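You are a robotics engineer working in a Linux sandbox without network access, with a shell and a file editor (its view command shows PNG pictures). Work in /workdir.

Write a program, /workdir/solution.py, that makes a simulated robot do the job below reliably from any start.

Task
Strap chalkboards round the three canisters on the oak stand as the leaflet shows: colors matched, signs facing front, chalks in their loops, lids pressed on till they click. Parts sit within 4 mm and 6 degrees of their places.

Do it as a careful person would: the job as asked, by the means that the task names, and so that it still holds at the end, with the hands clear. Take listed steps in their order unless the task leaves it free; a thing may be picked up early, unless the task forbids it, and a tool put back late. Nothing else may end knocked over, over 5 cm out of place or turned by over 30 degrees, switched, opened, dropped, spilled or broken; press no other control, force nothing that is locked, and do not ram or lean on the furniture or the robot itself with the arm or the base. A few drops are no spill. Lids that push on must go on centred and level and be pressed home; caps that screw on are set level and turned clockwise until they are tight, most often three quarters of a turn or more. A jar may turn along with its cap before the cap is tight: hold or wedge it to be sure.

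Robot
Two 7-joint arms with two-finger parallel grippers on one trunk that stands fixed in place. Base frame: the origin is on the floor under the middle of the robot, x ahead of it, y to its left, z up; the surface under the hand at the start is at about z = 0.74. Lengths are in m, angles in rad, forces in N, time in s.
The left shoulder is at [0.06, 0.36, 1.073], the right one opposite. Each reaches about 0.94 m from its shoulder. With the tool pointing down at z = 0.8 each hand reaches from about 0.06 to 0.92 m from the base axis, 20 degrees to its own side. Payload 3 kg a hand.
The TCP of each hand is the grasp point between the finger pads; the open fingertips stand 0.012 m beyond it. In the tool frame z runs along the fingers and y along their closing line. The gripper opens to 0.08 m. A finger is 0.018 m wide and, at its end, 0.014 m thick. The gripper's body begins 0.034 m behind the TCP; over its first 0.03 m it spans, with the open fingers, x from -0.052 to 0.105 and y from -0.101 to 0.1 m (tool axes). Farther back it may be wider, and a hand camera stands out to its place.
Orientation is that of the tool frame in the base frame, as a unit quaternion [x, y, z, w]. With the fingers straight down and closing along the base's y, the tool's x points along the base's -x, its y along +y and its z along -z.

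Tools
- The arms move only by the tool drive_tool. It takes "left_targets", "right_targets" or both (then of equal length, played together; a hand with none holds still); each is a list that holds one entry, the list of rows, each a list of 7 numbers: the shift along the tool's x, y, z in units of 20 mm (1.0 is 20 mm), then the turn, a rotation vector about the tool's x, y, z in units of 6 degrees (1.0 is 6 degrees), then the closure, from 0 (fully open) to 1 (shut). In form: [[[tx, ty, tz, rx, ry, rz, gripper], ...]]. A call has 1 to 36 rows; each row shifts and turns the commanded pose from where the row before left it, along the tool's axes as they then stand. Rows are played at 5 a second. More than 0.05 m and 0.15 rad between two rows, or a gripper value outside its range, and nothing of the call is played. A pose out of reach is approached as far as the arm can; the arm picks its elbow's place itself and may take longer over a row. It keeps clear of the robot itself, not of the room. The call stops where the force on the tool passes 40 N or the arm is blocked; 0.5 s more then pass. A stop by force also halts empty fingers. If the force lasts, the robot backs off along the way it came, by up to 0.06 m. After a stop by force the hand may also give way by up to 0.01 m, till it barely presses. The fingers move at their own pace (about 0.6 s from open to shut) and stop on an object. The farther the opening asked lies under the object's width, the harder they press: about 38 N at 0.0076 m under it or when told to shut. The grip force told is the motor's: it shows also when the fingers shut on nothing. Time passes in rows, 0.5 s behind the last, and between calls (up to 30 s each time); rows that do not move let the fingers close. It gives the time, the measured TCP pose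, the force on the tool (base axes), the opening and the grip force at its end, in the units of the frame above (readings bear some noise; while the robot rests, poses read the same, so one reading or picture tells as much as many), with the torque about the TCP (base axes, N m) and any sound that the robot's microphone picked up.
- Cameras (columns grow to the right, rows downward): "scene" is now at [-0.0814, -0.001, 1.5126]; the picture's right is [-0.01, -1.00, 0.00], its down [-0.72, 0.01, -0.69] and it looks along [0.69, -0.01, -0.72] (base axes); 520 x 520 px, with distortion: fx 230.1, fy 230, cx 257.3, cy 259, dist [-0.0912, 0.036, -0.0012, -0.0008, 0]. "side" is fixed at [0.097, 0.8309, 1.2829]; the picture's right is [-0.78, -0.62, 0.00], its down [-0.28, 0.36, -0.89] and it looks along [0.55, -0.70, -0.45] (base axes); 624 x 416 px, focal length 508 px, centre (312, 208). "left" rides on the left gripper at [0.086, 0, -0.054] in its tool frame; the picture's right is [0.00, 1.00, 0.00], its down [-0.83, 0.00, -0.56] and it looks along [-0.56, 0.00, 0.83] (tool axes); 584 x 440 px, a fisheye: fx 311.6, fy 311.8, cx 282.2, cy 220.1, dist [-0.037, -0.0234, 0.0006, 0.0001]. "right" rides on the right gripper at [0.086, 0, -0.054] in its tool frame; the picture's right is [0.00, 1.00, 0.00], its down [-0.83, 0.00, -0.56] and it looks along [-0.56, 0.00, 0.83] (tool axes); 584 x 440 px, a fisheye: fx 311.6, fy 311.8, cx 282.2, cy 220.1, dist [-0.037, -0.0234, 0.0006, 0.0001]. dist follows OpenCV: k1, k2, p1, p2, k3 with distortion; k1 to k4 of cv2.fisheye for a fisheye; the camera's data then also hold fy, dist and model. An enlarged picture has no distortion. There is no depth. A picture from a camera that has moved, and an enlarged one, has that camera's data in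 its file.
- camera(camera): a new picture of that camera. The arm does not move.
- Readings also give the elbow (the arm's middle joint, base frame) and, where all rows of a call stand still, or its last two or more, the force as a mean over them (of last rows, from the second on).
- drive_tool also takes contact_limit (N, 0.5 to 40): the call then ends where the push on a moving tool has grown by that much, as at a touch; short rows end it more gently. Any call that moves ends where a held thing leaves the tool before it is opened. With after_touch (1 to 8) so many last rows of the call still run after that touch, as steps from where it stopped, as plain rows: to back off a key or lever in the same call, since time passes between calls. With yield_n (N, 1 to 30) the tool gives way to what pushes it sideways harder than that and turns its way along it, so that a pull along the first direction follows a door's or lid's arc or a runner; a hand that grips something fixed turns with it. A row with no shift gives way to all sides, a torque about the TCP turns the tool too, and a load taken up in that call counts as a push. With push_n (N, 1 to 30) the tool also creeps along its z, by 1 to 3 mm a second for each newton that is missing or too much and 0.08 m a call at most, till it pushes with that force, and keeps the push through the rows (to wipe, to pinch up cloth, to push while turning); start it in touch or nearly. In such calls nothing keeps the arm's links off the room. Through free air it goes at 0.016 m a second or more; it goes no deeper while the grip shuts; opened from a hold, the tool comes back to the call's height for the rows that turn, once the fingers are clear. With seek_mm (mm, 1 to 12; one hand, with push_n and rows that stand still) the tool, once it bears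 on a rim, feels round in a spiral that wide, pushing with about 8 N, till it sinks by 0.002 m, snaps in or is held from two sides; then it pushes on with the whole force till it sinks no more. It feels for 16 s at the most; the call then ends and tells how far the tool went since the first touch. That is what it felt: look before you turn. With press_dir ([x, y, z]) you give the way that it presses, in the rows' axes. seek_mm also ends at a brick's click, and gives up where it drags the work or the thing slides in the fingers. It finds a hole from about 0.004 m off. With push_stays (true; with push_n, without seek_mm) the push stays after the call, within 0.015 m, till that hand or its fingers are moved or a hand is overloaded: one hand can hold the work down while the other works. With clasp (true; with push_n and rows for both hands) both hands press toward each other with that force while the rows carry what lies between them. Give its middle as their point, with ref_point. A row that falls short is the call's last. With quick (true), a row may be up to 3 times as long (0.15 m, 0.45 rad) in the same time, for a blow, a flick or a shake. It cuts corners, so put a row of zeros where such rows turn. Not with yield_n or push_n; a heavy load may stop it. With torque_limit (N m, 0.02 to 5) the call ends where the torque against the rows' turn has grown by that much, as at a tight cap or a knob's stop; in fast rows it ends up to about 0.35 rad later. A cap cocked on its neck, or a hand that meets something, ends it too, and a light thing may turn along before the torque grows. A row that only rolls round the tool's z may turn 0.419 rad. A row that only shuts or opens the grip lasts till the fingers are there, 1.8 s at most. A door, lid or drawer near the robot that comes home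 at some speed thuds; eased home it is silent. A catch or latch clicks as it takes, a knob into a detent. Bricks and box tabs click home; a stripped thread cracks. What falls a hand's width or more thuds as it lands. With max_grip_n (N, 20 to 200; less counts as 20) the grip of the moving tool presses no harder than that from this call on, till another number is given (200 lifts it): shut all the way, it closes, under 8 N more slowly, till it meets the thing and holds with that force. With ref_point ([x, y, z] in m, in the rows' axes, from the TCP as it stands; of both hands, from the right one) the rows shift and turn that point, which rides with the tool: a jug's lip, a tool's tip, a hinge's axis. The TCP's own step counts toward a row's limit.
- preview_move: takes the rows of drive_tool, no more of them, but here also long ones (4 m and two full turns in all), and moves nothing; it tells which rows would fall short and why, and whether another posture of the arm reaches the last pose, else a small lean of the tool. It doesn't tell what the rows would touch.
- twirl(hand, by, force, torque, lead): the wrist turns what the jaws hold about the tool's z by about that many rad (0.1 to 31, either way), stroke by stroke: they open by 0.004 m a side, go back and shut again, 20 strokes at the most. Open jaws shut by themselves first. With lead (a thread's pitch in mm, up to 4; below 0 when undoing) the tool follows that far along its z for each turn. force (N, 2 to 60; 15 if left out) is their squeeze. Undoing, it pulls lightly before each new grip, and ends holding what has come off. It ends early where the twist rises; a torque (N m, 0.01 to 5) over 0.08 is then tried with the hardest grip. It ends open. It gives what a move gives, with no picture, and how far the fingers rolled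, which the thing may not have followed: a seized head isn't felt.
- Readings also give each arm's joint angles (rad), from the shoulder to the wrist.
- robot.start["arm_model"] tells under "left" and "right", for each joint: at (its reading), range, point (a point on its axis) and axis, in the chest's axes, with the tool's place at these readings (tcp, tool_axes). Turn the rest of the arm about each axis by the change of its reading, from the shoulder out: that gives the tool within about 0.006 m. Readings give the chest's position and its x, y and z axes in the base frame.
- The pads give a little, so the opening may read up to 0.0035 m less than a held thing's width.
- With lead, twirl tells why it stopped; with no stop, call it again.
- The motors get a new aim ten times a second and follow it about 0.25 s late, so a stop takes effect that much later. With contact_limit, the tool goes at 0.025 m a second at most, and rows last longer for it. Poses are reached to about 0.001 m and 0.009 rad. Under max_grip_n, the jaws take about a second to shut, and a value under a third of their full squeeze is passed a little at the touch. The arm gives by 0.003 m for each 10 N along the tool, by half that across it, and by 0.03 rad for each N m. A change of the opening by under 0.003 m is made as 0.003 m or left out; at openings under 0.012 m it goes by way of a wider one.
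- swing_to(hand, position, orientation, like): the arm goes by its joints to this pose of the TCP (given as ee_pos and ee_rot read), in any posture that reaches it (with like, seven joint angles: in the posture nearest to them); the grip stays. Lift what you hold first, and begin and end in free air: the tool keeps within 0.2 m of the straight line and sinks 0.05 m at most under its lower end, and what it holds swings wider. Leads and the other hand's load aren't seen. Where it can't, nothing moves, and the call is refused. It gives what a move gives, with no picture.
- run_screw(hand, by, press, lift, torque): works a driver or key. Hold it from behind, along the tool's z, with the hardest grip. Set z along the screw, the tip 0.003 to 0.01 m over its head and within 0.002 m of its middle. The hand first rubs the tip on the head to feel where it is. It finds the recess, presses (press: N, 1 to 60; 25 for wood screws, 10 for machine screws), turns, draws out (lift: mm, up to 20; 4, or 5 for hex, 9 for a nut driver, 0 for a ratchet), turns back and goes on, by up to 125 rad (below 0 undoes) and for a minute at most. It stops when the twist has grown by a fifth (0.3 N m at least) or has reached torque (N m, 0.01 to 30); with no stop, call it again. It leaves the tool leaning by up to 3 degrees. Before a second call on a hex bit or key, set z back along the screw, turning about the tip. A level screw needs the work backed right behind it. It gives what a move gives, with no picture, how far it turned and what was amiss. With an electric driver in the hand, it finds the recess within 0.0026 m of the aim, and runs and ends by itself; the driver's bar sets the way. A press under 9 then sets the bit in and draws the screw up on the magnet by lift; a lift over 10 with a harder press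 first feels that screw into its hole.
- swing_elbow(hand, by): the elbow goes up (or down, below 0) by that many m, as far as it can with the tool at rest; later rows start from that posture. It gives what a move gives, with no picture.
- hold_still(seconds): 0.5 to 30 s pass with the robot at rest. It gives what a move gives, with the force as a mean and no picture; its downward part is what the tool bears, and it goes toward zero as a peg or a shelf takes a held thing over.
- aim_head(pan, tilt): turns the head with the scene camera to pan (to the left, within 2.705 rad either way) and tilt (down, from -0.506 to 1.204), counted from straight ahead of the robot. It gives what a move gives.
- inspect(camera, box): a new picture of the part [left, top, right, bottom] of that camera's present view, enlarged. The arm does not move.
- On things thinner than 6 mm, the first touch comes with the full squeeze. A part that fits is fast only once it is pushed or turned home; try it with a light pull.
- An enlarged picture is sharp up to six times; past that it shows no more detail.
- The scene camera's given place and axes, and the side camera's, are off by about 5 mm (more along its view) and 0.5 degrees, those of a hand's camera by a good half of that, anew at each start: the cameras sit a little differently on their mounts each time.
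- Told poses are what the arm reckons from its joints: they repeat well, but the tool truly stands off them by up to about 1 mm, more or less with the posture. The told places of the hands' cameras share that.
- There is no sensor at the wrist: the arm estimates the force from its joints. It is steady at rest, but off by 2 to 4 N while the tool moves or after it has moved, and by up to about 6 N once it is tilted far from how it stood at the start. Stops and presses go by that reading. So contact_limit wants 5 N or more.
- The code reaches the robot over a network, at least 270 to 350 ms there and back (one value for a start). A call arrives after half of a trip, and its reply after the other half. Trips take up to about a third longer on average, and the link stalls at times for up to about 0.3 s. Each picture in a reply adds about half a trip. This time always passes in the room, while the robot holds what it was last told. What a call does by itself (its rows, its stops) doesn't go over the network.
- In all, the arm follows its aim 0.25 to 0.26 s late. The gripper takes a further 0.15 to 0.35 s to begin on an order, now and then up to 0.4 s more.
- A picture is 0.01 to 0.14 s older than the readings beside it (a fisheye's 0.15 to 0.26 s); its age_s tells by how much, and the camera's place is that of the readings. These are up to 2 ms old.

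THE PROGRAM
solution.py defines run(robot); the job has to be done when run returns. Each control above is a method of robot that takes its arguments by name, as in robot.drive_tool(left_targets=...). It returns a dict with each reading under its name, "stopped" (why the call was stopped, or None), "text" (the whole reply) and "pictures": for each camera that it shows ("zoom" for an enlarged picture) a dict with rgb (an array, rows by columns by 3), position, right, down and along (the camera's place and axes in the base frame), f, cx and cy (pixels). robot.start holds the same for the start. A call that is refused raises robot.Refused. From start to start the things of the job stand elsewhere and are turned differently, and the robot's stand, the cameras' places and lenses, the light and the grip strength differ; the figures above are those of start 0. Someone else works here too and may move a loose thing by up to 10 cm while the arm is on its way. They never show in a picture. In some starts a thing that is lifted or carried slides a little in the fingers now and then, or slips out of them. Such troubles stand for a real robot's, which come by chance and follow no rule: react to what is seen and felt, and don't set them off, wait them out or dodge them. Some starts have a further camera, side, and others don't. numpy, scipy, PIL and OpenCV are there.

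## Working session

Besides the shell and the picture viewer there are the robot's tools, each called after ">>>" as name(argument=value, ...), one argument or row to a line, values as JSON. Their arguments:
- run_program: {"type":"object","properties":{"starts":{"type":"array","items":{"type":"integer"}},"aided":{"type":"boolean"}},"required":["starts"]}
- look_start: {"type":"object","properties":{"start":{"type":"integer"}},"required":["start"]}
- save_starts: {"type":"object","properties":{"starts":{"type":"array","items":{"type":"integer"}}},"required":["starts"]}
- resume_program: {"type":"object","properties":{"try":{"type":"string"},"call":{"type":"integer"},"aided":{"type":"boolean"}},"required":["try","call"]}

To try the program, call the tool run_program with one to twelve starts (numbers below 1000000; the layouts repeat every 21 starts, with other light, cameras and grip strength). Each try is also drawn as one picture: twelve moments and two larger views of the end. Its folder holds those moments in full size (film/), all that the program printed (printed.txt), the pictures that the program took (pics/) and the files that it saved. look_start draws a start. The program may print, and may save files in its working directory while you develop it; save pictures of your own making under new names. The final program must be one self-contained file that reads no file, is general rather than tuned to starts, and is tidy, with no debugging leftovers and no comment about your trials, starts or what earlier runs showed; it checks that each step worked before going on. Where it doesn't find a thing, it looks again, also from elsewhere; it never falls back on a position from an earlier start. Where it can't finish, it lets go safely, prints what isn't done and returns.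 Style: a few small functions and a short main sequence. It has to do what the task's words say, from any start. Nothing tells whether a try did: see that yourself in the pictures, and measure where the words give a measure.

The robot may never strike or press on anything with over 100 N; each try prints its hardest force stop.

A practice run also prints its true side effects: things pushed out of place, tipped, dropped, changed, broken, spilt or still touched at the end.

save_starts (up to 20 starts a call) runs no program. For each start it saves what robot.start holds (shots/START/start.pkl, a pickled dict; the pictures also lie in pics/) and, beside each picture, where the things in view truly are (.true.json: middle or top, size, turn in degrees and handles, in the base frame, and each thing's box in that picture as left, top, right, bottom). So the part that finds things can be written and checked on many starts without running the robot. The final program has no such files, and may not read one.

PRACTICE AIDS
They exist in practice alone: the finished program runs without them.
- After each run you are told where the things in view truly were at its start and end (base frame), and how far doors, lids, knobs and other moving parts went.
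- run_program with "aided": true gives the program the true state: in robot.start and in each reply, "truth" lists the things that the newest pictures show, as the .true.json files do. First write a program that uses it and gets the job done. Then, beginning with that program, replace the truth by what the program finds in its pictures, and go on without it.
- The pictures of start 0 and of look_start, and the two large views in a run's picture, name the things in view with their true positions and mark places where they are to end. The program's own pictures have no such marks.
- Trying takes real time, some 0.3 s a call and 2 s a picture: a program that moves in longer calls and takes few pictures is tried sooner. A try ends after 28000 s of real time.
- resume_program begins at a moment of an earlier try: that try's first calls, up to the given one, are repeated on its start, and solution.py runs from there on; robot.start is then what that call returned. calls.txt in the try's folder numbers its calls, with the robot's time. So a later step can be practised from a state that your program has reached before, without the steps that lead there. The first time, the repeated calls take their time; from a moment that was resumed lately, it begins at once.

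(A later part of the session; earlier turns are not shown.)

>>> run_program(
  starts=[0],
  aided=true,
)

```text
start 0: the program ran to its end; ended at 7 s after 9 calls; force stops 0; side effects: none; picture: runs/002_start0/film.png
truly, at the start (base frame, m): oak stand middle [0.781, 0.02, 0.758], turned -93.0 degrees; green enamel canister middle [0.716, 0.286, 0.785], turned -95.0 degrees; leather strap middle [0.872, -0.291, 0.749], turned -96.0 degrees; green bordered chalkboard middle [0.555, -0.04, 0.8], turned -95.0 degrees; yellow chalk middle [0.569, -0.149, 0.776], turned -101.0 degrees; pink enamel canister middle [0.906, 0.312, 0.785], turned -89.0 degrees; leather strap middle [0.737, -0.292, 0.749], turned -77.0 degrees; pink bordered chalkboard middle [0.571, 0.169, 0.8], turned -95.0 degrees; yellow chalk middle [0.561, -0.189, 0.776], turned -101.0 degrees; blue enamel canister middle [0.589, 0.299, 0.785], turned -86.0 degrees; leather strap middle [0.703, -0.439, 0.749], turned -79.0 degrees; blue bordered chalkboard middle [0.563, 0.065, 0.8], turned -95.0 degrees; yellow chalk middle [0.554, -0.228, 0.776], turned -101.0 degrees; green knobbed lid middle [0.897, 0.445, 0.758], turned -13.0 degrees; pink knobbed lid middle [0.587, 0.438, 0.758], turned 2.0 degrees; blue knobbed lid middle [0.778, 0.443, 0.758], turned -11.0 degrees
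truly, at the end (base frame, m): oak stand middle [0.781, 0.02, 0.758], turned -93.0 degrees; green enamel canister middle [0.716, 0.286, 0.785], turned -95.0 degrees; leather strap middle [0.872, -0.291, 0.749], turned -96.0 degrees; green bordered chalkboard middle [0.555, -0.04, 0.8], turned -95.0 degrees; yellow chalk middle [0.569, -0.149, 0.776], turned -101.0 degrees; pink enamel canister middle [0.906, 0.312, 0.785], turned -89.0 degrees; leather strap middle [0.737, -0.292, 0.749], turned -77.0 degrees; pink bordered chalkboard middle [0.571, 0.169, 0.8], turned -95.0 degrees; yellow chalk middle [0.561, -0.189, 0.776], turned -101.0 degrees; blue enamel canister middle [0.589, 0.299, 0.785], turned -86.0 degrees; leather strap middle [0.703, -0.439, 0.749], turned -79.0 degrees; blue bordered chalkboard middle [0.563, 0.065, 0.8], turned -95.0 degrees; yellow chalk middle [0.554, -0.228, 0.776], turned -101.0 degrees; green knobbed lid middle [0.897, 0.445, 0.758], turned -13.0 degrees; pink knobbed lid middle [0.587, 0.438, 0.758], turned 2.0 degrees; blue knobbed lid middle [0.778, 0.443, 0.758], turned -11.0 degrees
dict_keys(['stopped', 'text', 't', 'left_ee_pos', 'left_ee_rot', 'left_contact_force', 'left_torque', 'left_finger_gap', 'left_grip_force', 'left_joint angles', 'left_elbow', 'right_ee_pos', 'right_ee_rot', 'right_contact_force', 'right_torque', 'right_finger_gap', 'right_grip_force', 'right_joint angles', 'right_elbow', 'chest position', 'chest axes', 'head pan, tilt', 'truth', 'pictures', 'arm_model'])
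5.66 times; it has an f, cx and cy of its own dict_keys(['zoom']) {'position': array([-8.1400e-02, -1.0000e-03,  1.5126e+00]), 'right': array([-0.0116, -0.9999,  0.    ]), 'down': array([-0.7235,  0.0084, -0.6903]), 'along': array([ 0.6902, -0.008 , -0.7235]), 'f': 1303.5, 'cx': 273.0, 'cy': 685.3, 'age_s': 0.036, 'rgb': (520, 520, 3)}
t: 4.0
left_ee_pos: [0.5272, 0.3086, 1.0306]
left_ee_rot: [0.001, 1.0, 0.0, 0.0]
left_contact_force: [0.5, -0.6, -0.3]
left_torque: [0.03, 0.12, 0.07]
left_finger_gap: 0.08
left_grip_force: 0.0
left_joint angles: [0.026, -0.183, 0.082, 2.388, 0.017, 0.935, 0.094]
left_elbow: [0.0829, 0.353, 1.3989]
right_ee_pos: [0.7197, -0.0501, 1.0001]
right_ee_rot: [0.001, 0.967, -0.001, 0.255]
right_contact_force: [0.7, 0.1, -1.0]
right_torque: [0.05, 0.16, -0.09]
right_finger_gap: 0.08
right_grip_force: 0.1
right_joint angles: [0.412, 0.443, 0.044, 1.792, -0.518, 0.49, 0.859]
right_elbow: [0.251, -0.2731, 1.323]
right joints allow a turn about the tool's z of: [2.094, -4.712]
chest position: [-0.0003, -0.0002, 1.0728]
chest axes: [[1.0, 0.0001, 0.0002], [-0.0001, 1.0, 0.0002], [-0.0002, -0.0002, 1.0]]
head pan, tilt: [-0.012, 0.808]
dict_keys([])
aim [ 0.72 -0.05  1.  ] [0.         0.96592583 0.         0.25881905]
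taken
```

```bash
cd /workdir; ls runs/002_start0 runs/002_start0/*/; cat runs/002_start0/calls.txt | cut -c1-200; python3 -c "
from PIL import Image
import glob
fs=sorted(glob.glob('runs/002_start0/pics/*.png'))
fs=[f for f in fs if not '/000' in f]
print(fs)
W=Image.new('RGB',(624*3,520*3))
for i,f in enumerate(fs):
    W.paste(Image.open(f),(624*(i%3),520*(i//3)))
W.save('/tmp/a.png')
"
```

```text
runs/002_start0:
calls.txt
film
film.png
pics
printed.txt
solution.py

runs/002_start0/film/:
00_0s.png
01_0s.png
02_0s.png
03_5s.png
04_5s.png
05_5s.png
06_5s.png
07_5s.png
08_5s.png
09_7s.png
10_7s.png
11_7s.png

runs/002_start0/pics/:
000_left.json
000_left.png
000_right.json
000_right.png
000_scene.json
000_scene.png
000_side.json
000_side.png
001_zoom.json
001_zoom.png
002_zoom.json
002_zoom.png
003_zoom.json
003_zoom.png
005_right.json
005_right.png
006_zoom.json
006_zoom.png
007_zoom.json
007_zoom.png
009_zoom.json
009_zoom.png
010_zoom.json
010_zoom.png
1 0.2 s inspect
2 0.8 s inspect
3 1.3 s inspect
4 4.0 s drive_tool
5 4.3 s camera
6 4.9 s inspect
7 5.4 s inspect
8 6.0 s inspect
9 6.6 s inspect
['runs/002_start0/pics/001_zoom.png', 'runs/002_start0/pics/002_zoom.png', 'runs/002_start0/pics/003_zoom.png', 'runs/002_start0/pics/005_right.png', 'runs/002_start0/pics/006_zoom.png', 'runs/002_start0/pics/007_zoom.png', 'runs/002_start0/pics/009_zoom.png', 'runs/002_start0/pics/010_zoom.png']
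```

View /tmp/a.png

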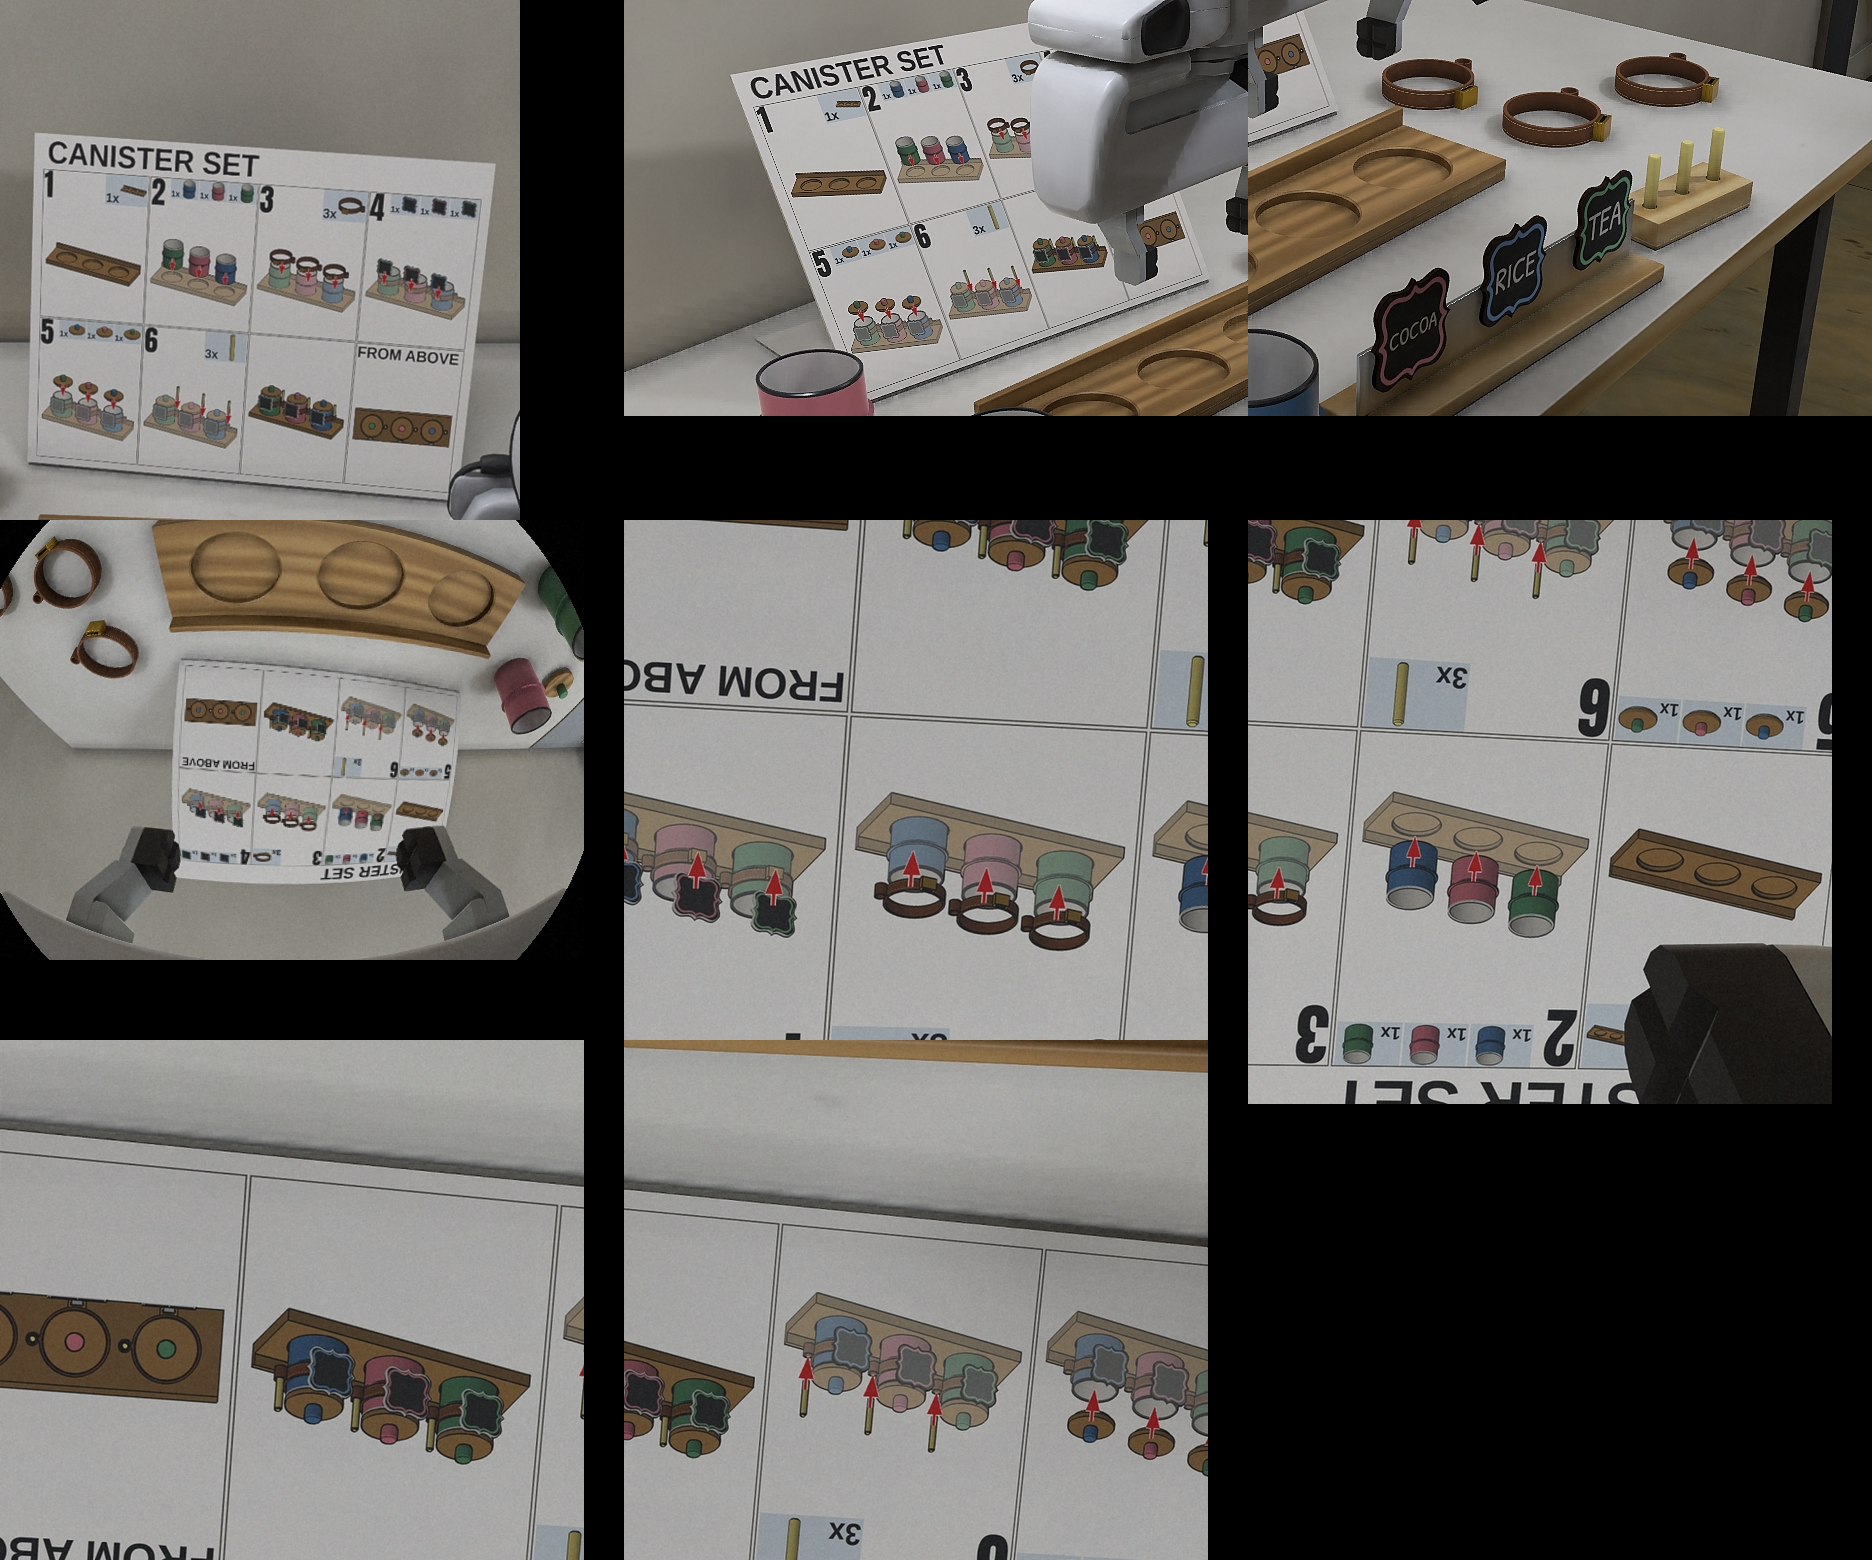

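```bash
cd /workdir; mkdir -p dev; cat > dev/lib.py <<'E'
import numpy as np, json, pickle
from PIL import Image
from scipy.spatial.transform import Rotation as Rot
A=np.array
DOWN=Rot.from_quat([0,1,0,0])
def project(p, pts):
    pts=np.atleast_2d(pts)-A(p['position'])
    x,y,z=pts@A(p['right']),pts@A(p['down']),pts@A(p['along'])
    a,b=x/z,y/z
    d=p.get('dist')
    if p.get('model')=='fisheye':
        th=np.arctan2(np.hypot(x,y),z)
        s=th*(1+d[0]*th**2+d[1]*th**4+d[2]*th**6+d[3]*th**8)/np.maximum(np.hypot(x,y),1e-9)
        a,b=x*s,y*s
    elif d is not None:
        r2=a*a+b*b; k=1+d[0]*r2+d[1]*r2*r2
        a,b=a*k+2*d[2]*a*b+d[3]*(r2+2*a*a), b*k+d[2]*(r2+2*b*b)+2*d[3]*a*b
    return np.c_[p['cx']+p['f']*a,p['cy']+p.get('fy',p['f'])*b]
def ori(yaw=0,pitch=0,roll=0):
    """yaw about base z; pitch>0 leans the fingers forward (away from the camera side)"""
    return Rot.from_euler('z',yaw,degrees=True)*Rot.from_euler('y',-pitch,degrees=True)*Rot.from_euler('x',roll,degrees=True)*DOWN
CAM=A([0.086,0,-0.054]); CAMAX=A([-0.5622,0,0.827])
class Dev:
    def __init__(s,robot):
        s.robot=robot; s.r=robot.start; s.grip={'left':0,'right':0}; s.log=open('log.txt','w'); s.n=0
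        s.lens={}
        s.truth=robot.start.get('truth')
        for h in('left','right'):
            g=s.r[h+'_finger_gap']; s.grip[h]=0 if g>0.078 else (1 if s.r[h+'_grip_force']>5 else 1-g/0.08)
    def say(s,*a):
        print(*a,file=s.log); s.log.flush()
    def pose(s,h): return A(s.r[h+'_ee_pos']),Rot.from_quat(s.r[h+'_ee_rot'])
    def go(s,h,pos=None,R=None,grip=None,step=0.04,tail=0,**kw):
        p0,R0=s.pose(h)
        pos=p0 if pos is None else A(pos,float); R=R0 if R is None else R
        if grip is not None: s.grip[h]=grip
        dv=(R0.inv()*R).as_rotvec()
        n=int(min(36-tail,max(1,np.ceil(np.linalg.norm(pos-p0)/step),np.ceil(np.linalg.norm(dv)/0.13))))
        rows=[]
        for i in range(n):
            Ri=R0*Rot.from_rotvec(dv*i/n)
            rows.append(list(Ri.inv().apply((pos-p0)/n)/0.02)+list(dv/n/np.radians(6))+[s.grip[h]])
        rows+=[[0]*6+[s.grip[h]]]*tail
        s.r=r=s.robot.drive_tool(**{h+'_targets':[[[float(a) for a in row] for row in rows]]},**kw)
        p1,R1=s.pose(h)
        extra=[l for l in r['text'].split('\n') if not l.startswith(('left_','right_','chest','head','t:','left joints','right joints'))]
        s.say('go',h,'t',r['t'],np.round(pos,4),'err mm',np.round((p1-pos)*1e3,1),'deg',np.round(np.degrees((R1*R.inv()).as_rotvec()),2),'F',r[h+'_contact_force'],'T',r[h+'_torque'],'gap',r[h+'_finger_gap'],r[h+'_grip_force'],r['stopped'],extra)
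        return r
    def campose(s,h,pt,dist,R):
        """move so that pt lies on the camera's axis"""
        return s.go(h,A(pt)-R.apply(CAM+CAMAX*dist),R)
    def save(s,name,r,key,h=None):
        p=dict(r['pictures'][key]); 
        if h: p['tcp']=s.r[h+'_ee_pos']; p['quat']=s.r[h+'_ee_rot']
        p['truth']=r.get('truth')
        pickle.dump(p,open(name+'.pkl','wb')); Image.fromarray(p['rgb']).save(name+'.png')
        return p
    def shot(s,cam,name):
        return s.save(name,s.robot.camera(camera=cam),cam,cam if cam in('left','right') else None)
    def zoom(s,cam,pt,size,name):
        if cam not in s.lens:
            s.lens[cam]=dict(s.robot.start['pictures'][cam]) if cam in s.robot.start.get('pictures',{}) else dict(s.robot.camera(camera=cam)['pictures'][cam])
        L=dict(s.lens[cam])
        if cam in('left','right'):
            p,R=s.pose(cam); L['position']=p+R.apply(CAM); L['right']=R.apply([0,1,0]); L['along']=R.apply(CAMAX); L['down']=np.cross(L['along'],L['right'])
        u=project(L,pt)[0]; w=max(size/np.linalg.norm(A(pt)-L['position'])*L['f']/2,20)
        H,W=L['rgb'].shape[:2]
        box=[int(max(0,u[0]-w)),int(max(0,u[1]-w)),int(min(W,u[0]+w)),int(min(H,u[1]+w))]
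        try: r=s.robot.inspect(camera=cam,box=box)
        except s.robot.Refused as e:
            s.say('refused',name,box,e); return
        s.say('zoom',name,box,r['text'])
        return s.save(name,r,'zoom',cam if cam in('left','right') else None)
    def thing(s,name):
        return [t for t in s.truth if name in t['name']]
E
cat > dev/mk.sh <<'E'
#!/bin/sh
cat /workdir/dev/lib.py "$1" > /workdir/solution.py
E
chmod +x dev/mk.sh
cat > dev/sheet.py <<'E'
import sys,glob
from PIL import Image, ImageDraw
cols=int(sys.argv[1]); sz=int(sys.argv[2]); fs=sys.argv[3:]
rows=(len(fs)+cols-1)//cols
W=Image.new('RGB',(sz*cols,sz*rows))
for i,f in enumerate(fs):
    im=Image.open(f).convert('RGB'); k=sz/max(im.size); im=im.resize((int(im.size[0]*k),int(im.size[1]*k)),Image.LANCZOS)
    ImageDraw.Draw(im).text((3,3),f.split('/')[-1][:-4],fill=(255,255,0))
    W.paste(im,(sz*(i%cols),sz*(i//cols)))
W.save('/tmp/a.png')
E
cat > dev/e1.py <<'E'
def run(robot):
    d=Dev(robot); d.say(d.truth)
    st=A([0.737,-0.292,0.755])
    h='right'
    d.campose(h,st,0.22,ori(0,-34.2)); d.zoom(h,st,0.13,'a_strap_top')
    u=A([np.cos(np.radians(-77)),np.sin(np.radians(-77)),0]); f=A([u[1],-u[0],0])
    d.zoom(h,st+f*0.045,0.06,'a_buckle_top'); d.zoom(h,st+u*0.045,0.06,'a_loop_top')
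    d.campose(h,st,0.24,ori(0,0)); d.zoom(h,st,0.13,'b_strap'); d.zoom(h,st+f*0.045,0.06,'b_buckle')
    b=A([0.555,-0.04,0.8])
    d.go(h,d.pose(h)[0]+[0,0,0.15])
    d.campose(h,b,0.25,ori(0,-34.2)); d.zoom(h,b,0.1,'c_board_top')
    d.campose(h,b,0.25,ori(0,0)); d.zoom(h,b,0.1,'d_board_front')
    d.go(h,d.pose(h)[0]+[0,0,0.05])
    d.campose(h,b,0.25,ori(90,0)); d.zoom(h,b,0.1,'e_board_side')
    d.campose(h,b,0.25,ori(135,0)); d.zoom(h,b,0.1,'f_board_back')
    d.campose(h,b,0.25,ori(180,0)); d.zoom(h,b,0.1,'g_board_back')
    h='left'
    c=A([0.589,0.299,0.79])
    d.campose(h,c,0.28,ori(0,10)); d.zoom(h,c,0.14,'h_can')
    l=A([0.587,0.438,0.755])
    d.campose(h,l,0.25,ori(0,20)); d.zoom(h,l,0.12,'i_lid')
    d.zoom('side',l,0.1,'j_lid_side')
E
dev/mk.sh dev/e1.py
```

```text
(no output)
```

>>> run_program(
  starts=[0],
  aided=true,
)

```text
start 0: the program ran to its end; ended at 35 s after 24 calls; force stops 0; side effects: none; picture: runs/003_start0/film.png
truly, at the start (base frame, m): oak stand middle [0.781, 0.02, 0.758], turned -93.0 degrees; green enamel canister middle [0.716, 0.286, 0.785], turned -95.0 degrees; leather strap middle [0.872, -0.291, 0.749], turned -96.0 degrees; green bordered chalkboard middle [0.555, -0.04, 0.8], turned -95.0 degrees; yellow chalk middle [0.569, -0.149, 0.776], turned -101.0 degrees; pink enamel canister middle [0.906, 0.312, 0.785], turned -89.0 degrees; leather strap middle [0.737, -0.292, 0.749], turned -77.0 degrees; pink bordered chalkboard middle [0.571, 0.169, 0.8], turned -95.0 degrees; yellow chalk middle [0.561, -0.189, 0.776], turned -101.0 degrees; blue enamel canister middle [0.589, 0.299, 0.785], turned -86.0 degrees; leather strap middle [0.703, -0.439, 0.749], turned -79.0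 degrees; blue bordered chalkboard middle [0.563, 0.065, 0.8], turned -95.0 degrees; yellow chalk middle [0.554, -0.228, 0.776], turned -101.0 degrees; green knobbed lid middle [0.897, 0.445, 0.758], turned -13.0 degrees; pink knobbed lid middle [0.587, 0.438, 0.758], turned 2.0 degrees; blue knobbed lid middle [0.778, 0.443, 0.758], turned -11.0 degrees
truly, at the end (base frame, m): oak stand middle [0.781, 0.02, 0.758], turned -93.0 degrees; green enamel canister middle [0.716, 0.286, 0.785], turned -95.0 degrees; leather strap middle [0.872, -0.291, 0.749], turned -96.0 degrees; green bordered chalkboard middle [0.555, -0.04, 0.8], turned -95.0 degrees; yellow chalk middle [0.569, -0.149, 0.776], turned -101.0 degrees; pink enamel canister middle [0.906, 0.312, 0.785], turned -89.0 degrees; leather strap middle [0.737, -0.292, 0.749], turned -77.0 degrees; pink bordered chalkboard middle [0.571, 0.169, 0.8], turned -95.0 degrees; yellow chalk middle [0.561, -0.189, 0.776], turned -101.0 degrees; blue enamel canister middle [0.589, 0.299, 0.785], turned -86.0 degrees; leather strap middle [0.703, -0.439, 0.749], turned -79.0 degrees; blue bordered chalkboard middle [0.563, 0.065, 0.8], turned -95.0 degrees; yellow chalk middle [0.554, -0.228, 0.776], turned -101.0 degrees; green knobbed lid middle [0.897, 0.445, 0.758], turned -13.0 degrees; pink knobbed lid middle [0.587, 0.438, 0.758], turned 2.0 degrees; blue knobbed lid middle [0.778, 0.443, 0.758], turned -11.0 degrees
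```

```bash
cd /workdir; ls runs/003_start0; cut -c1-260 runs/003_start0/log.txt; python3 dev/sheet.py 4 480 runs/003_start0/[a-j]_*.png
```

```text
a_buckle_top.pkl
a_buckle_top.png
a_loop_top.pkl
a_loop_top.png
a_strap_top.pkl
a_strap_top.png
b_buckle.pkl
b_buckle.png
b_strap.pkl
b_strap.png
c_board_top.pkl
c_board_top.png
calls.txt
d_board_front.pkl
d_board_front.png
e_board_side.pkl
e_board_side.png
f_board_back.pkl
f_board_back.png
film
film.png
g_board_back.pkl
g_board_back.png
h_can.pkl
h_can.png
i_lid.pkl
i_lid.png
j_lid_side.pkl
j_lid_side.png
log.txt
pics
printed.txt
solution.py
[{'name': 'oak stand', 'centre': [0.781, 0.02, 0.758], 'size': [0.372, 0.12, 0.036], 'yaw': -93.0, 'tilt': 0, 'foot_top_z': [0.74, 0.776]}, {'name': 'green enamel canister', 'centre': [0.716, 0.286, 0.785], 'size': [0.089, 0.089, 0.09], 'yaw': -95.0, 'tilt': 0
go right t 2.9 [ 0.7777 -0.292   0.882 ] err mm [-32.7   9.5  10.5] deg [ 0.  -3.6  0. ] F [-1.1, -0.2, -2.7] T [0.01, 0.01, -0.13] gap 0.08 0.1 None ['right hand out of reach, approached as far as the arm can: row 9 (row 9: the arm is stretched; short by 0.03
zoom a_strap_top [181, 165, 356, 340] 3.04 times; it has an f, cx and cy of its own
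zoom a_buckle_top [214, 152, 296, 234] 6.89 times; it has an f, cx and cy of its own
zoom a_loop_top [172, 226, 251, 304] 6.65 times; it has an f, cx and cy of its own
go right t 7.6 [ 0.6881 -0.292   0.8995] err mm [ 0.5  0.3 -0.1] deg [ 0.11 -0.11  0.11] F [0.1, -0.5, -2.2] T [0.07, -0.09, -0.15] gap 0.08 0.3 None []
zoom b_strap [196, 134, 365, 303] 3.26 times; it has an f, cx and cy of its own
zoom b_buckle [223, 124, 309, 209] 6.48 times; it has an f, cx and cy of its own
go right t 11.0 [ 0.6886 -0.2917  1.0494] err mm [-0.2 -0.6  0.9] deg [ 0.    0.11 -0.11] F [2.2, 0.4, -0.2] T [-0.02, 0.21, -0.16] gap 0.08 0.1 None []
go right t 13.4 [ 0.5957 -0.04    0.957 ] err mm [-0.6  0.6 -1. ] deg [-0.22 -0.37  0.07] F [-2.0, 0.0, -3.2] T [-0.15, 0.03, -0.11] gap 0.08 0.1 None []
zoom c_board_top [219, 156, 344, 282] 4.50 times; it has an f, cx and cy of its own
go right t 16.2 [ 0.5005 -0.04    0.9528] err mm [ 1.  -0.1  0.7] deg [ 0.11  0.23 -0.23] F [0.5, 0.9, 0.4] T [0.05, 0.16, -0.1] gap 0.08 0.0 None []
zoom d_board_front [219, 157, 344, 281] 4.53 times; it has an f, cx and cy of its own
go right t 18.2 [ 0.5015 -0.0401  1.0034] err mm [-0.2  0.4 -0.5] deg [-0.11  0.23  0.  ] F [0.2, 0.5, -1.6] T [0.05, -0.02, -0.17] gap 0.08 0.0 None []
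go right t 21.7 [ 0.555  -0.0946  0.9528] err mm [ 0.2 -0.5  0. ] deg [ 0.24 -0.4   0.4 ] F [0.3, 1.4, -1.6] T [-0.15, 0.04, -0.09] gap 0.08 0.0 None []
zoom e_board_side [221, 157, 345, 282] 4.54 times; it has an f, cx and cy of its own
go right t 24.6 [ 0.5936 -0.0786  0.9528] err mm [0.  0.5 0. ] deg [-0.08  0.41 -0.13] F [-1.7, -0.2, -1.1] T [-0.13, -0.11, -0.03] gap 0.08 0.0 None []
zoom f_board_back [219, 156, 344, 281] 4.53 times; it has an f, cx and cy of its own
go right t 27.7 [ 0.6096 -0.04    0.9528] err mm [ 0.2 -0.7 -0.1] deg [ 0.11 -0.11  0.  ] F [-0.1, 0.4, -0.1] T [-0.1, -0.14, 0.05] gap 0.08 0.0 None []
zoom g_board_back [219, 158, 344, 283] 4.53 times; it has an f, cx and cy of its own
go left t 30.2 [0.4878 0.299  0.9525] err mm [-0.9  0.2 -0.3] deg [-0.11  0.13 -0.01] F [0.3, -0.5, 0.1] T [0.02, 0.06, 0.11] gap 0.08 0.2 None []
zoom h_can [204, 143, 360, 299] 3.56 times; it has an f, cx and cy of its own
go left t 33.1 [0.4835 0.438  0.8799] err mm [0.7 0.1 0.5] deg [ 0.02 -0.04 -0.11] F [-0.2, -0.1, -0.7] T [0.09, -0.07, 0.2] gap 0.08 0.0 None []
zoom i_lid [207, 144, 357, 293] 3.72 times; it has an f, cx and cy of its own
zoom j_lid_side [190, 301, 252, 363] 6.71 times; it has an f, cx and cy of its own
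```

View /tmp/a.png

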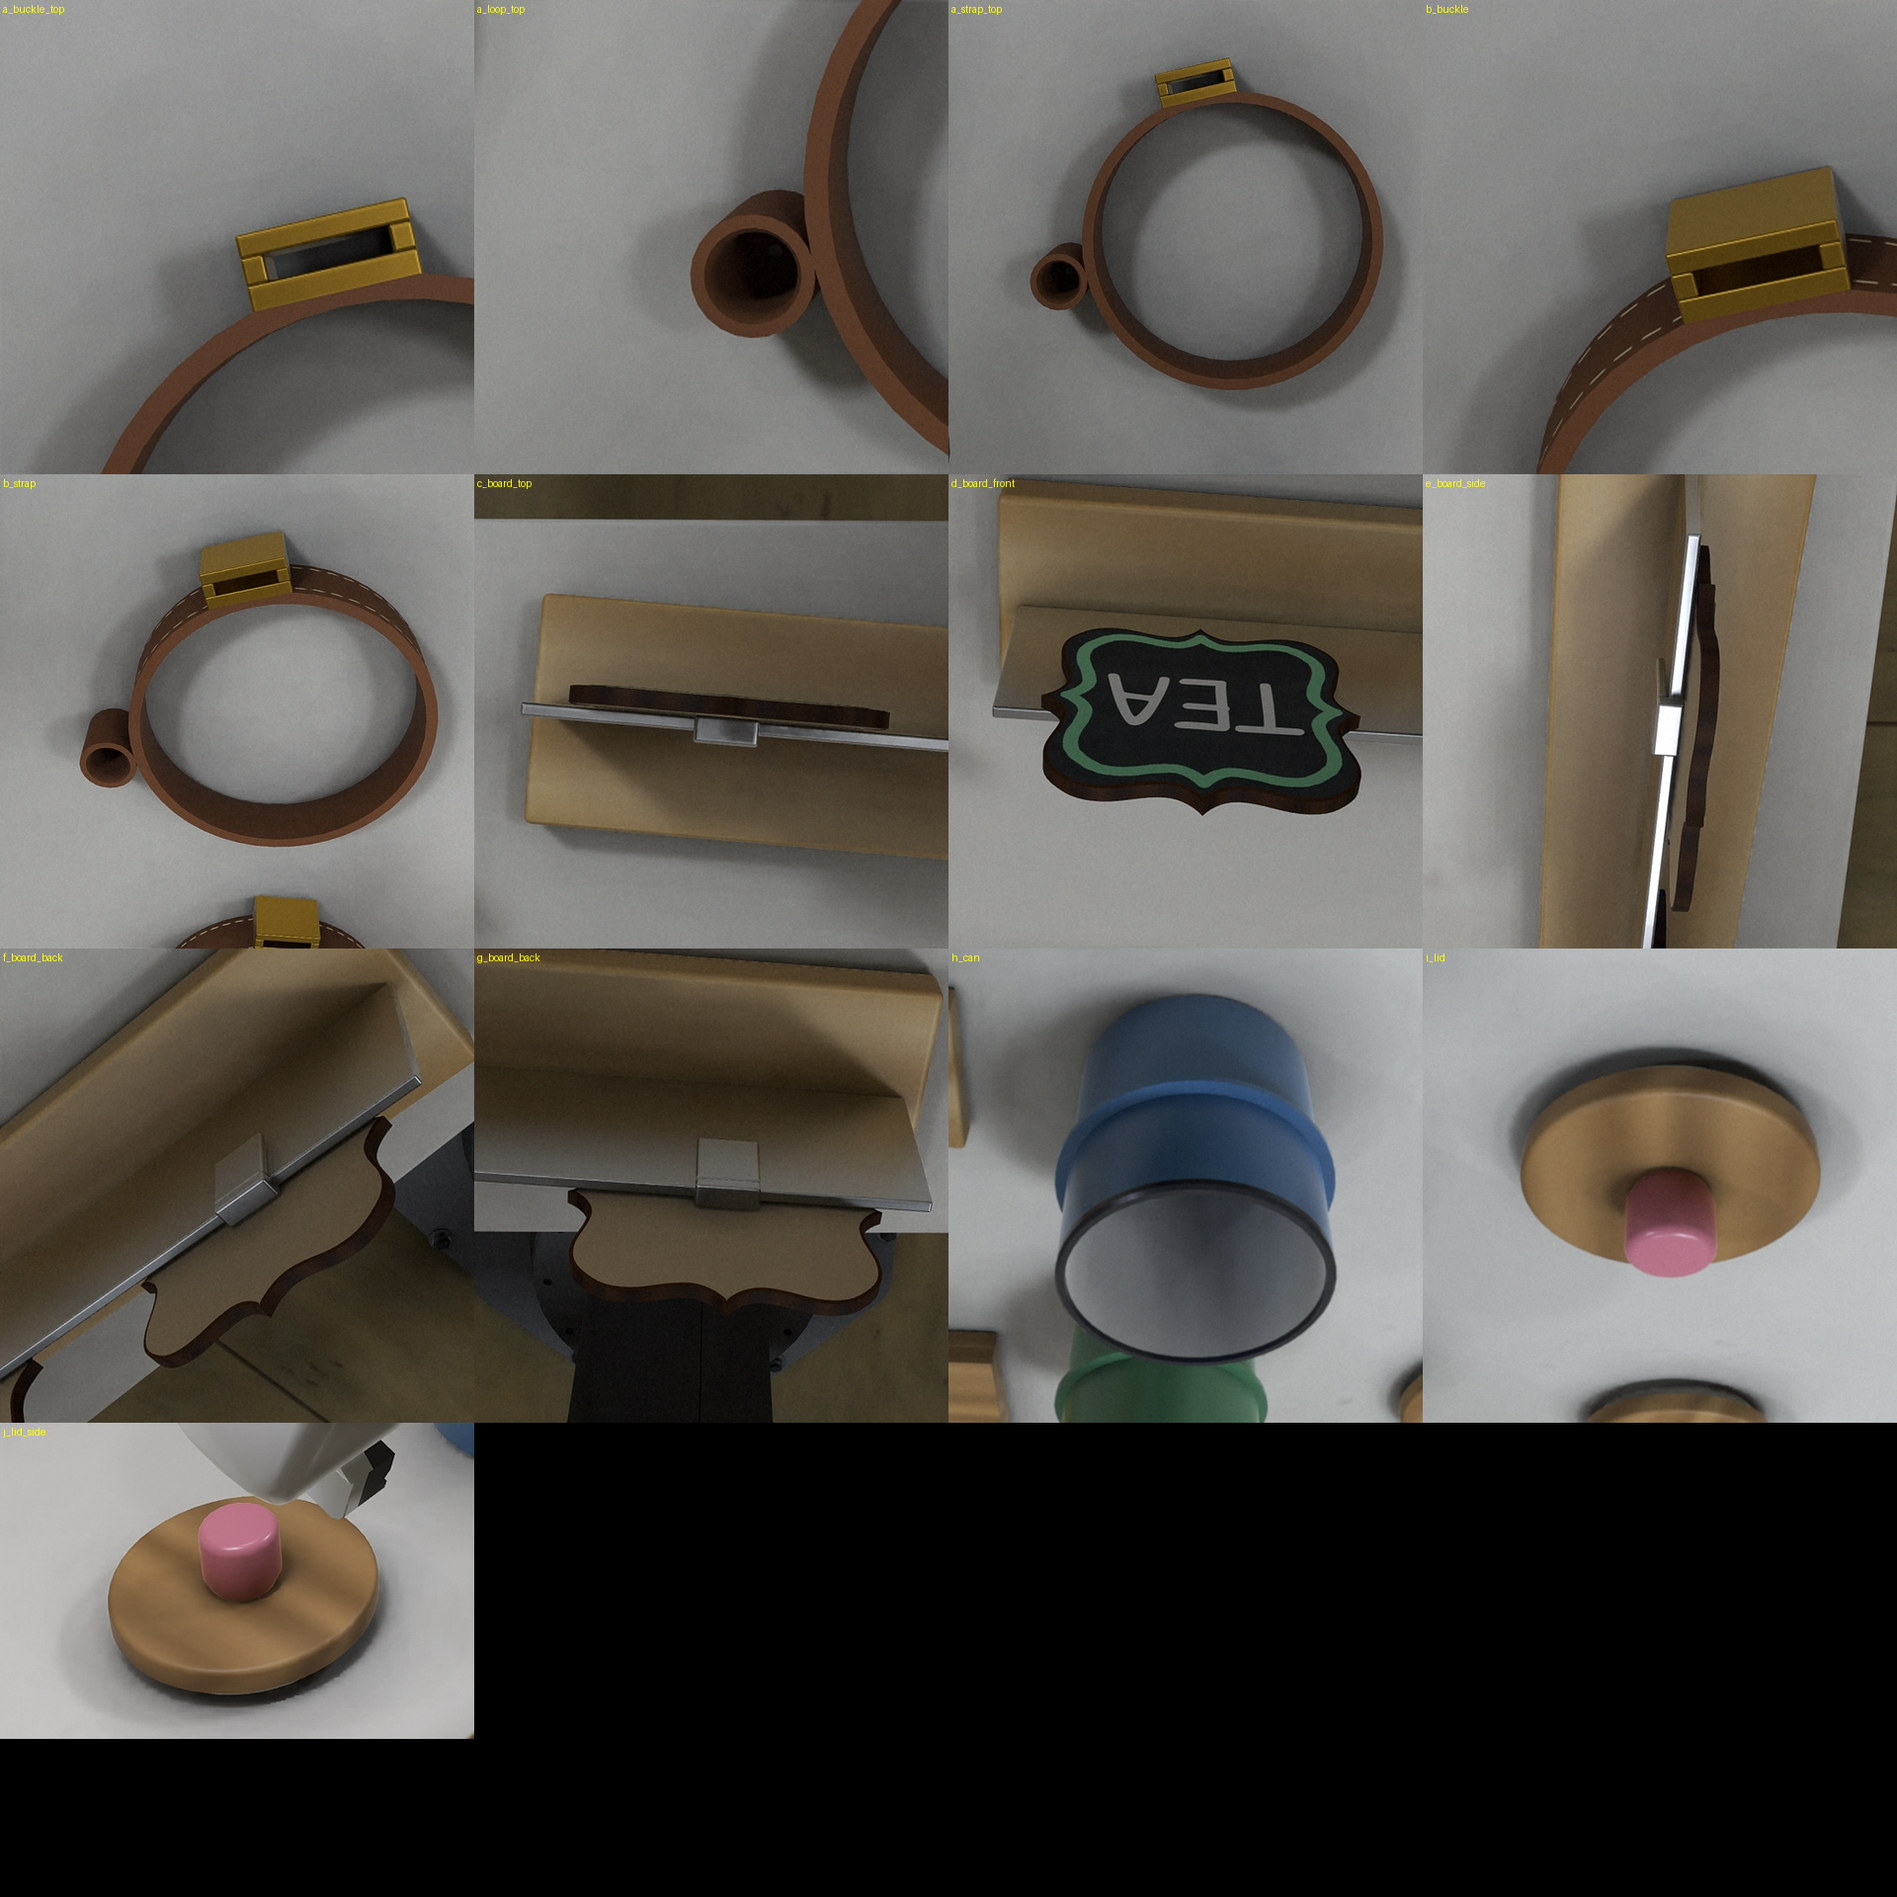

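```bash
cd /workdir; cat > dev/layouts.py <<'E'
import json,glob,pickle,numpy as np
def truth(s):
    th={}
    for f in glob.glob(f'/workdir/shots/{s}/pics/*.true.json'):
        for t in json.load(open(f))['things']:
            th[(t['name'],tuple(t['centre']))]=t
    return [th[k] for k in sorted(th)]
if __name__=='__main__':
    import cv2
    W=np.full((4*400,5*400,3),255,np.uint8)
    names=set()
    for s in range(20):
        T=truth(s)
        im=np.full((400,400,3),255,np.uint8)
        def P(x,y): return (int(200-(y+0.07)*300),int(380-(x-0.0)*300))
        for sy in(.36,-.36):
            cv2.circle(im,P(.06,sy),int(.80*300),(200,200,200),1); cv2.circle(im,P(.06,sy),int(.88*300),(230,200,200),1); cv2.circle(im,P(.06,sy),4,(0,0,0),-1)
        for t in T:
            names.add((t['name'],tuple(t['size']),tuple(t['foot_top_z'])))
            n=t['name']; c=t['centre']; col=(255,100,0) if 'blue' in n else (0,160,0) if 'green' in n else (180,100,255) if 'pink' in n else (0,200,200) if 'yellow' in n else (30,80,140)
            a=np.radians(t['yaw']); u=np.array([np.cos(a),np.sin(a)]); v=np.array([-u[1],u[0]])
            if 'stand' in n or 'board' in n:
                pts=[P(*(np.array(c[:2])+u*i*t['size'][0]/2+v*j*t['size'][1]/2)) for i,j in((1,1),(1,-1),(-1,-1),(-1,1))]
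                cv2.polylines(im,[np.array(pts)],True,col,1)
            else:
                cv2.circle(im,P(*c[:2]),int(t['size'][1]/2*300)+1,col,1 if 'lid' in n or 'strap' in n else -1)
                if 'strap' in n: cv2.circle(im,P(*(np.array(c[:2])-v*0.048)),3,(0,180,220),-1)
        cv2.putText(im,str(s),(5,25),0,0.8,(0,0,0),2)
        W[400*(s//5):400*(s//5)+400,400*(s%5):400*(s%5)+400]=im
        d=pickle.load(open(f'/workdir/shots/{s}/start.pkl','rb'))
        st=[t for t in T if 'stand' in t['name']][0]
        print(s,len(T),st['centre'][:2],st['yaw'],'straps',[t['yaw'] for t in T if 'strap' in t['name']],'boards',[t['yaw'] for t in T if 'board' in t['name']][0],'side' in d['pictures'], d['pictures']['left']['f'],d['pictures']['scene']['f'])
    for n in sorted(names): print(n)
    cv2.imwrite('/tmp/a.png',W)
E
python3 dev/layouts.py
```

```text
0 16 [0.781, 0.02] -93.0 straps [-79.0, -77.0, -96.0] boards -95.0 True 311.6 230.1
1 16 [0.8, 0.019] -97.0 straps [-102.0, -102.0, -121.0] boards -95.0 True 311.6 248.6
2 16 [0.791, -0.169] -97.0 straps [-97.0, -90.0, -93.0] boards -87.0 True 311.6 218.4
3 16 [0.735, -0.014] -98.0 straps [-90.0, -104.0, -97.0] boards -79.0 True 311.6 278.1
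4 16 [0.776, -0.073] -89.0 straps [-65.0, -96.0, -76.0] boards -95.0 True 311.6 278.5
5 16 [0.803, -0.06] -89.0 straps [-109.0, -109.0, -21.0] boards -94.0 True 311.6 264.4
6 16 [0.722, -0.084] -103.0 straps [-58.0, -111.0, -106.0] boards -90.0 True 311.6 252.3
7 16 [0.823, 0.036] -87.0 straps [-78.0, -94.0, -76.0] boards -97.0 True 311.6 255.4
8 16 [0.718, -0.19] -76.0 straps [-97.0, -51.0, -103.0] boards -89.0 True 311.6 282.1
9 16 [0.69, -0.143] -85.0 straps [-74.0, -89.0, -178.0] boards -89.0 True 311.6 269.4
10 16 [0.813, -0.048] -88.0 straps [-104.0, -102.0, -82.0] boards -90.0 True 311.6 273.5
11 16 [0.767, -0.117] -91.0 straps [-53.0, -103.0, 68.0] boards -93.0 True 311.6 287.1
12 16 [0.724, -0.03] -90.0 straps [-92.0, -90.0, -122.0] boards -100.0 True 311.6 237.9
13 16 [0.828, -0.139] -85.0 straps [-62.0, -97.0, -58.0] boards -100.0 True 311.6 282.0
14 16 [0.776, -0.023] -87.0 straps [-106.0, -82.0, -120.0] boards -90.0 True 311.6 280.9
15 16 [0.752, -0.094] -89.0 straps [-93.0, -103.0, -90.0] boards -90.0 True 311.6 273.0
16 16 [0.811, -0.085] -93.0 straps [-93.0, -73.0, -86.0] boards -95.0 True 311.6 243.9
17 16 [0.752, -0.135] 73.0 straps [-90.0, -96.0, -106.0] boards -85.0 True 311.6 232.8
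18 16 [0.748, 0.036] -87.0 straps [-111.0, -91.0, -100.0] boards -90.0 True 311.6 212.8
19 16 [0.728, -0.132] -89.0 straps [-93.0, -97.0, -59.0] boards -80.0 True 311.6 209.8
('blue bordered chalkboard', (0.071, 0.01, 0.071), (0.764, 0.836))
('blue enamel canister', (0.089, 0.089, 0.09), (0.74, 0.83))
('blue knobbed lid', (0.081, 0.081, 0.036), (0.74, 0.776))
('green bordered chalkboard', (0.069, 0.01, 0.069), (0.766, 0.834))
('green enamel canister', (0.089, 0.089, 0.09), (0.74, 0.83))
('green knobbed lid', (0.081, 0.081, 0.036), (0.74, 0.776))
('leather strap', (0.106, 0.098, 0.018), (0.74, 0.758))
('oak stand', (0.372, 0.12, 0.036), (0.74, 0.776))
('pink bordered chalkboard', (0.074, 0.01, 0.074), (0.763, 0.837))
('pink enamel canister', (0.089, 0.089, 0.09), (0.74, 0.83))
('pink knobbed lid', (0.081, 0.081, 0.036), (0.74, 0.776))
('yellow chalk', (0.01, 0.01, 0.062), (0.745, 0.807))
```

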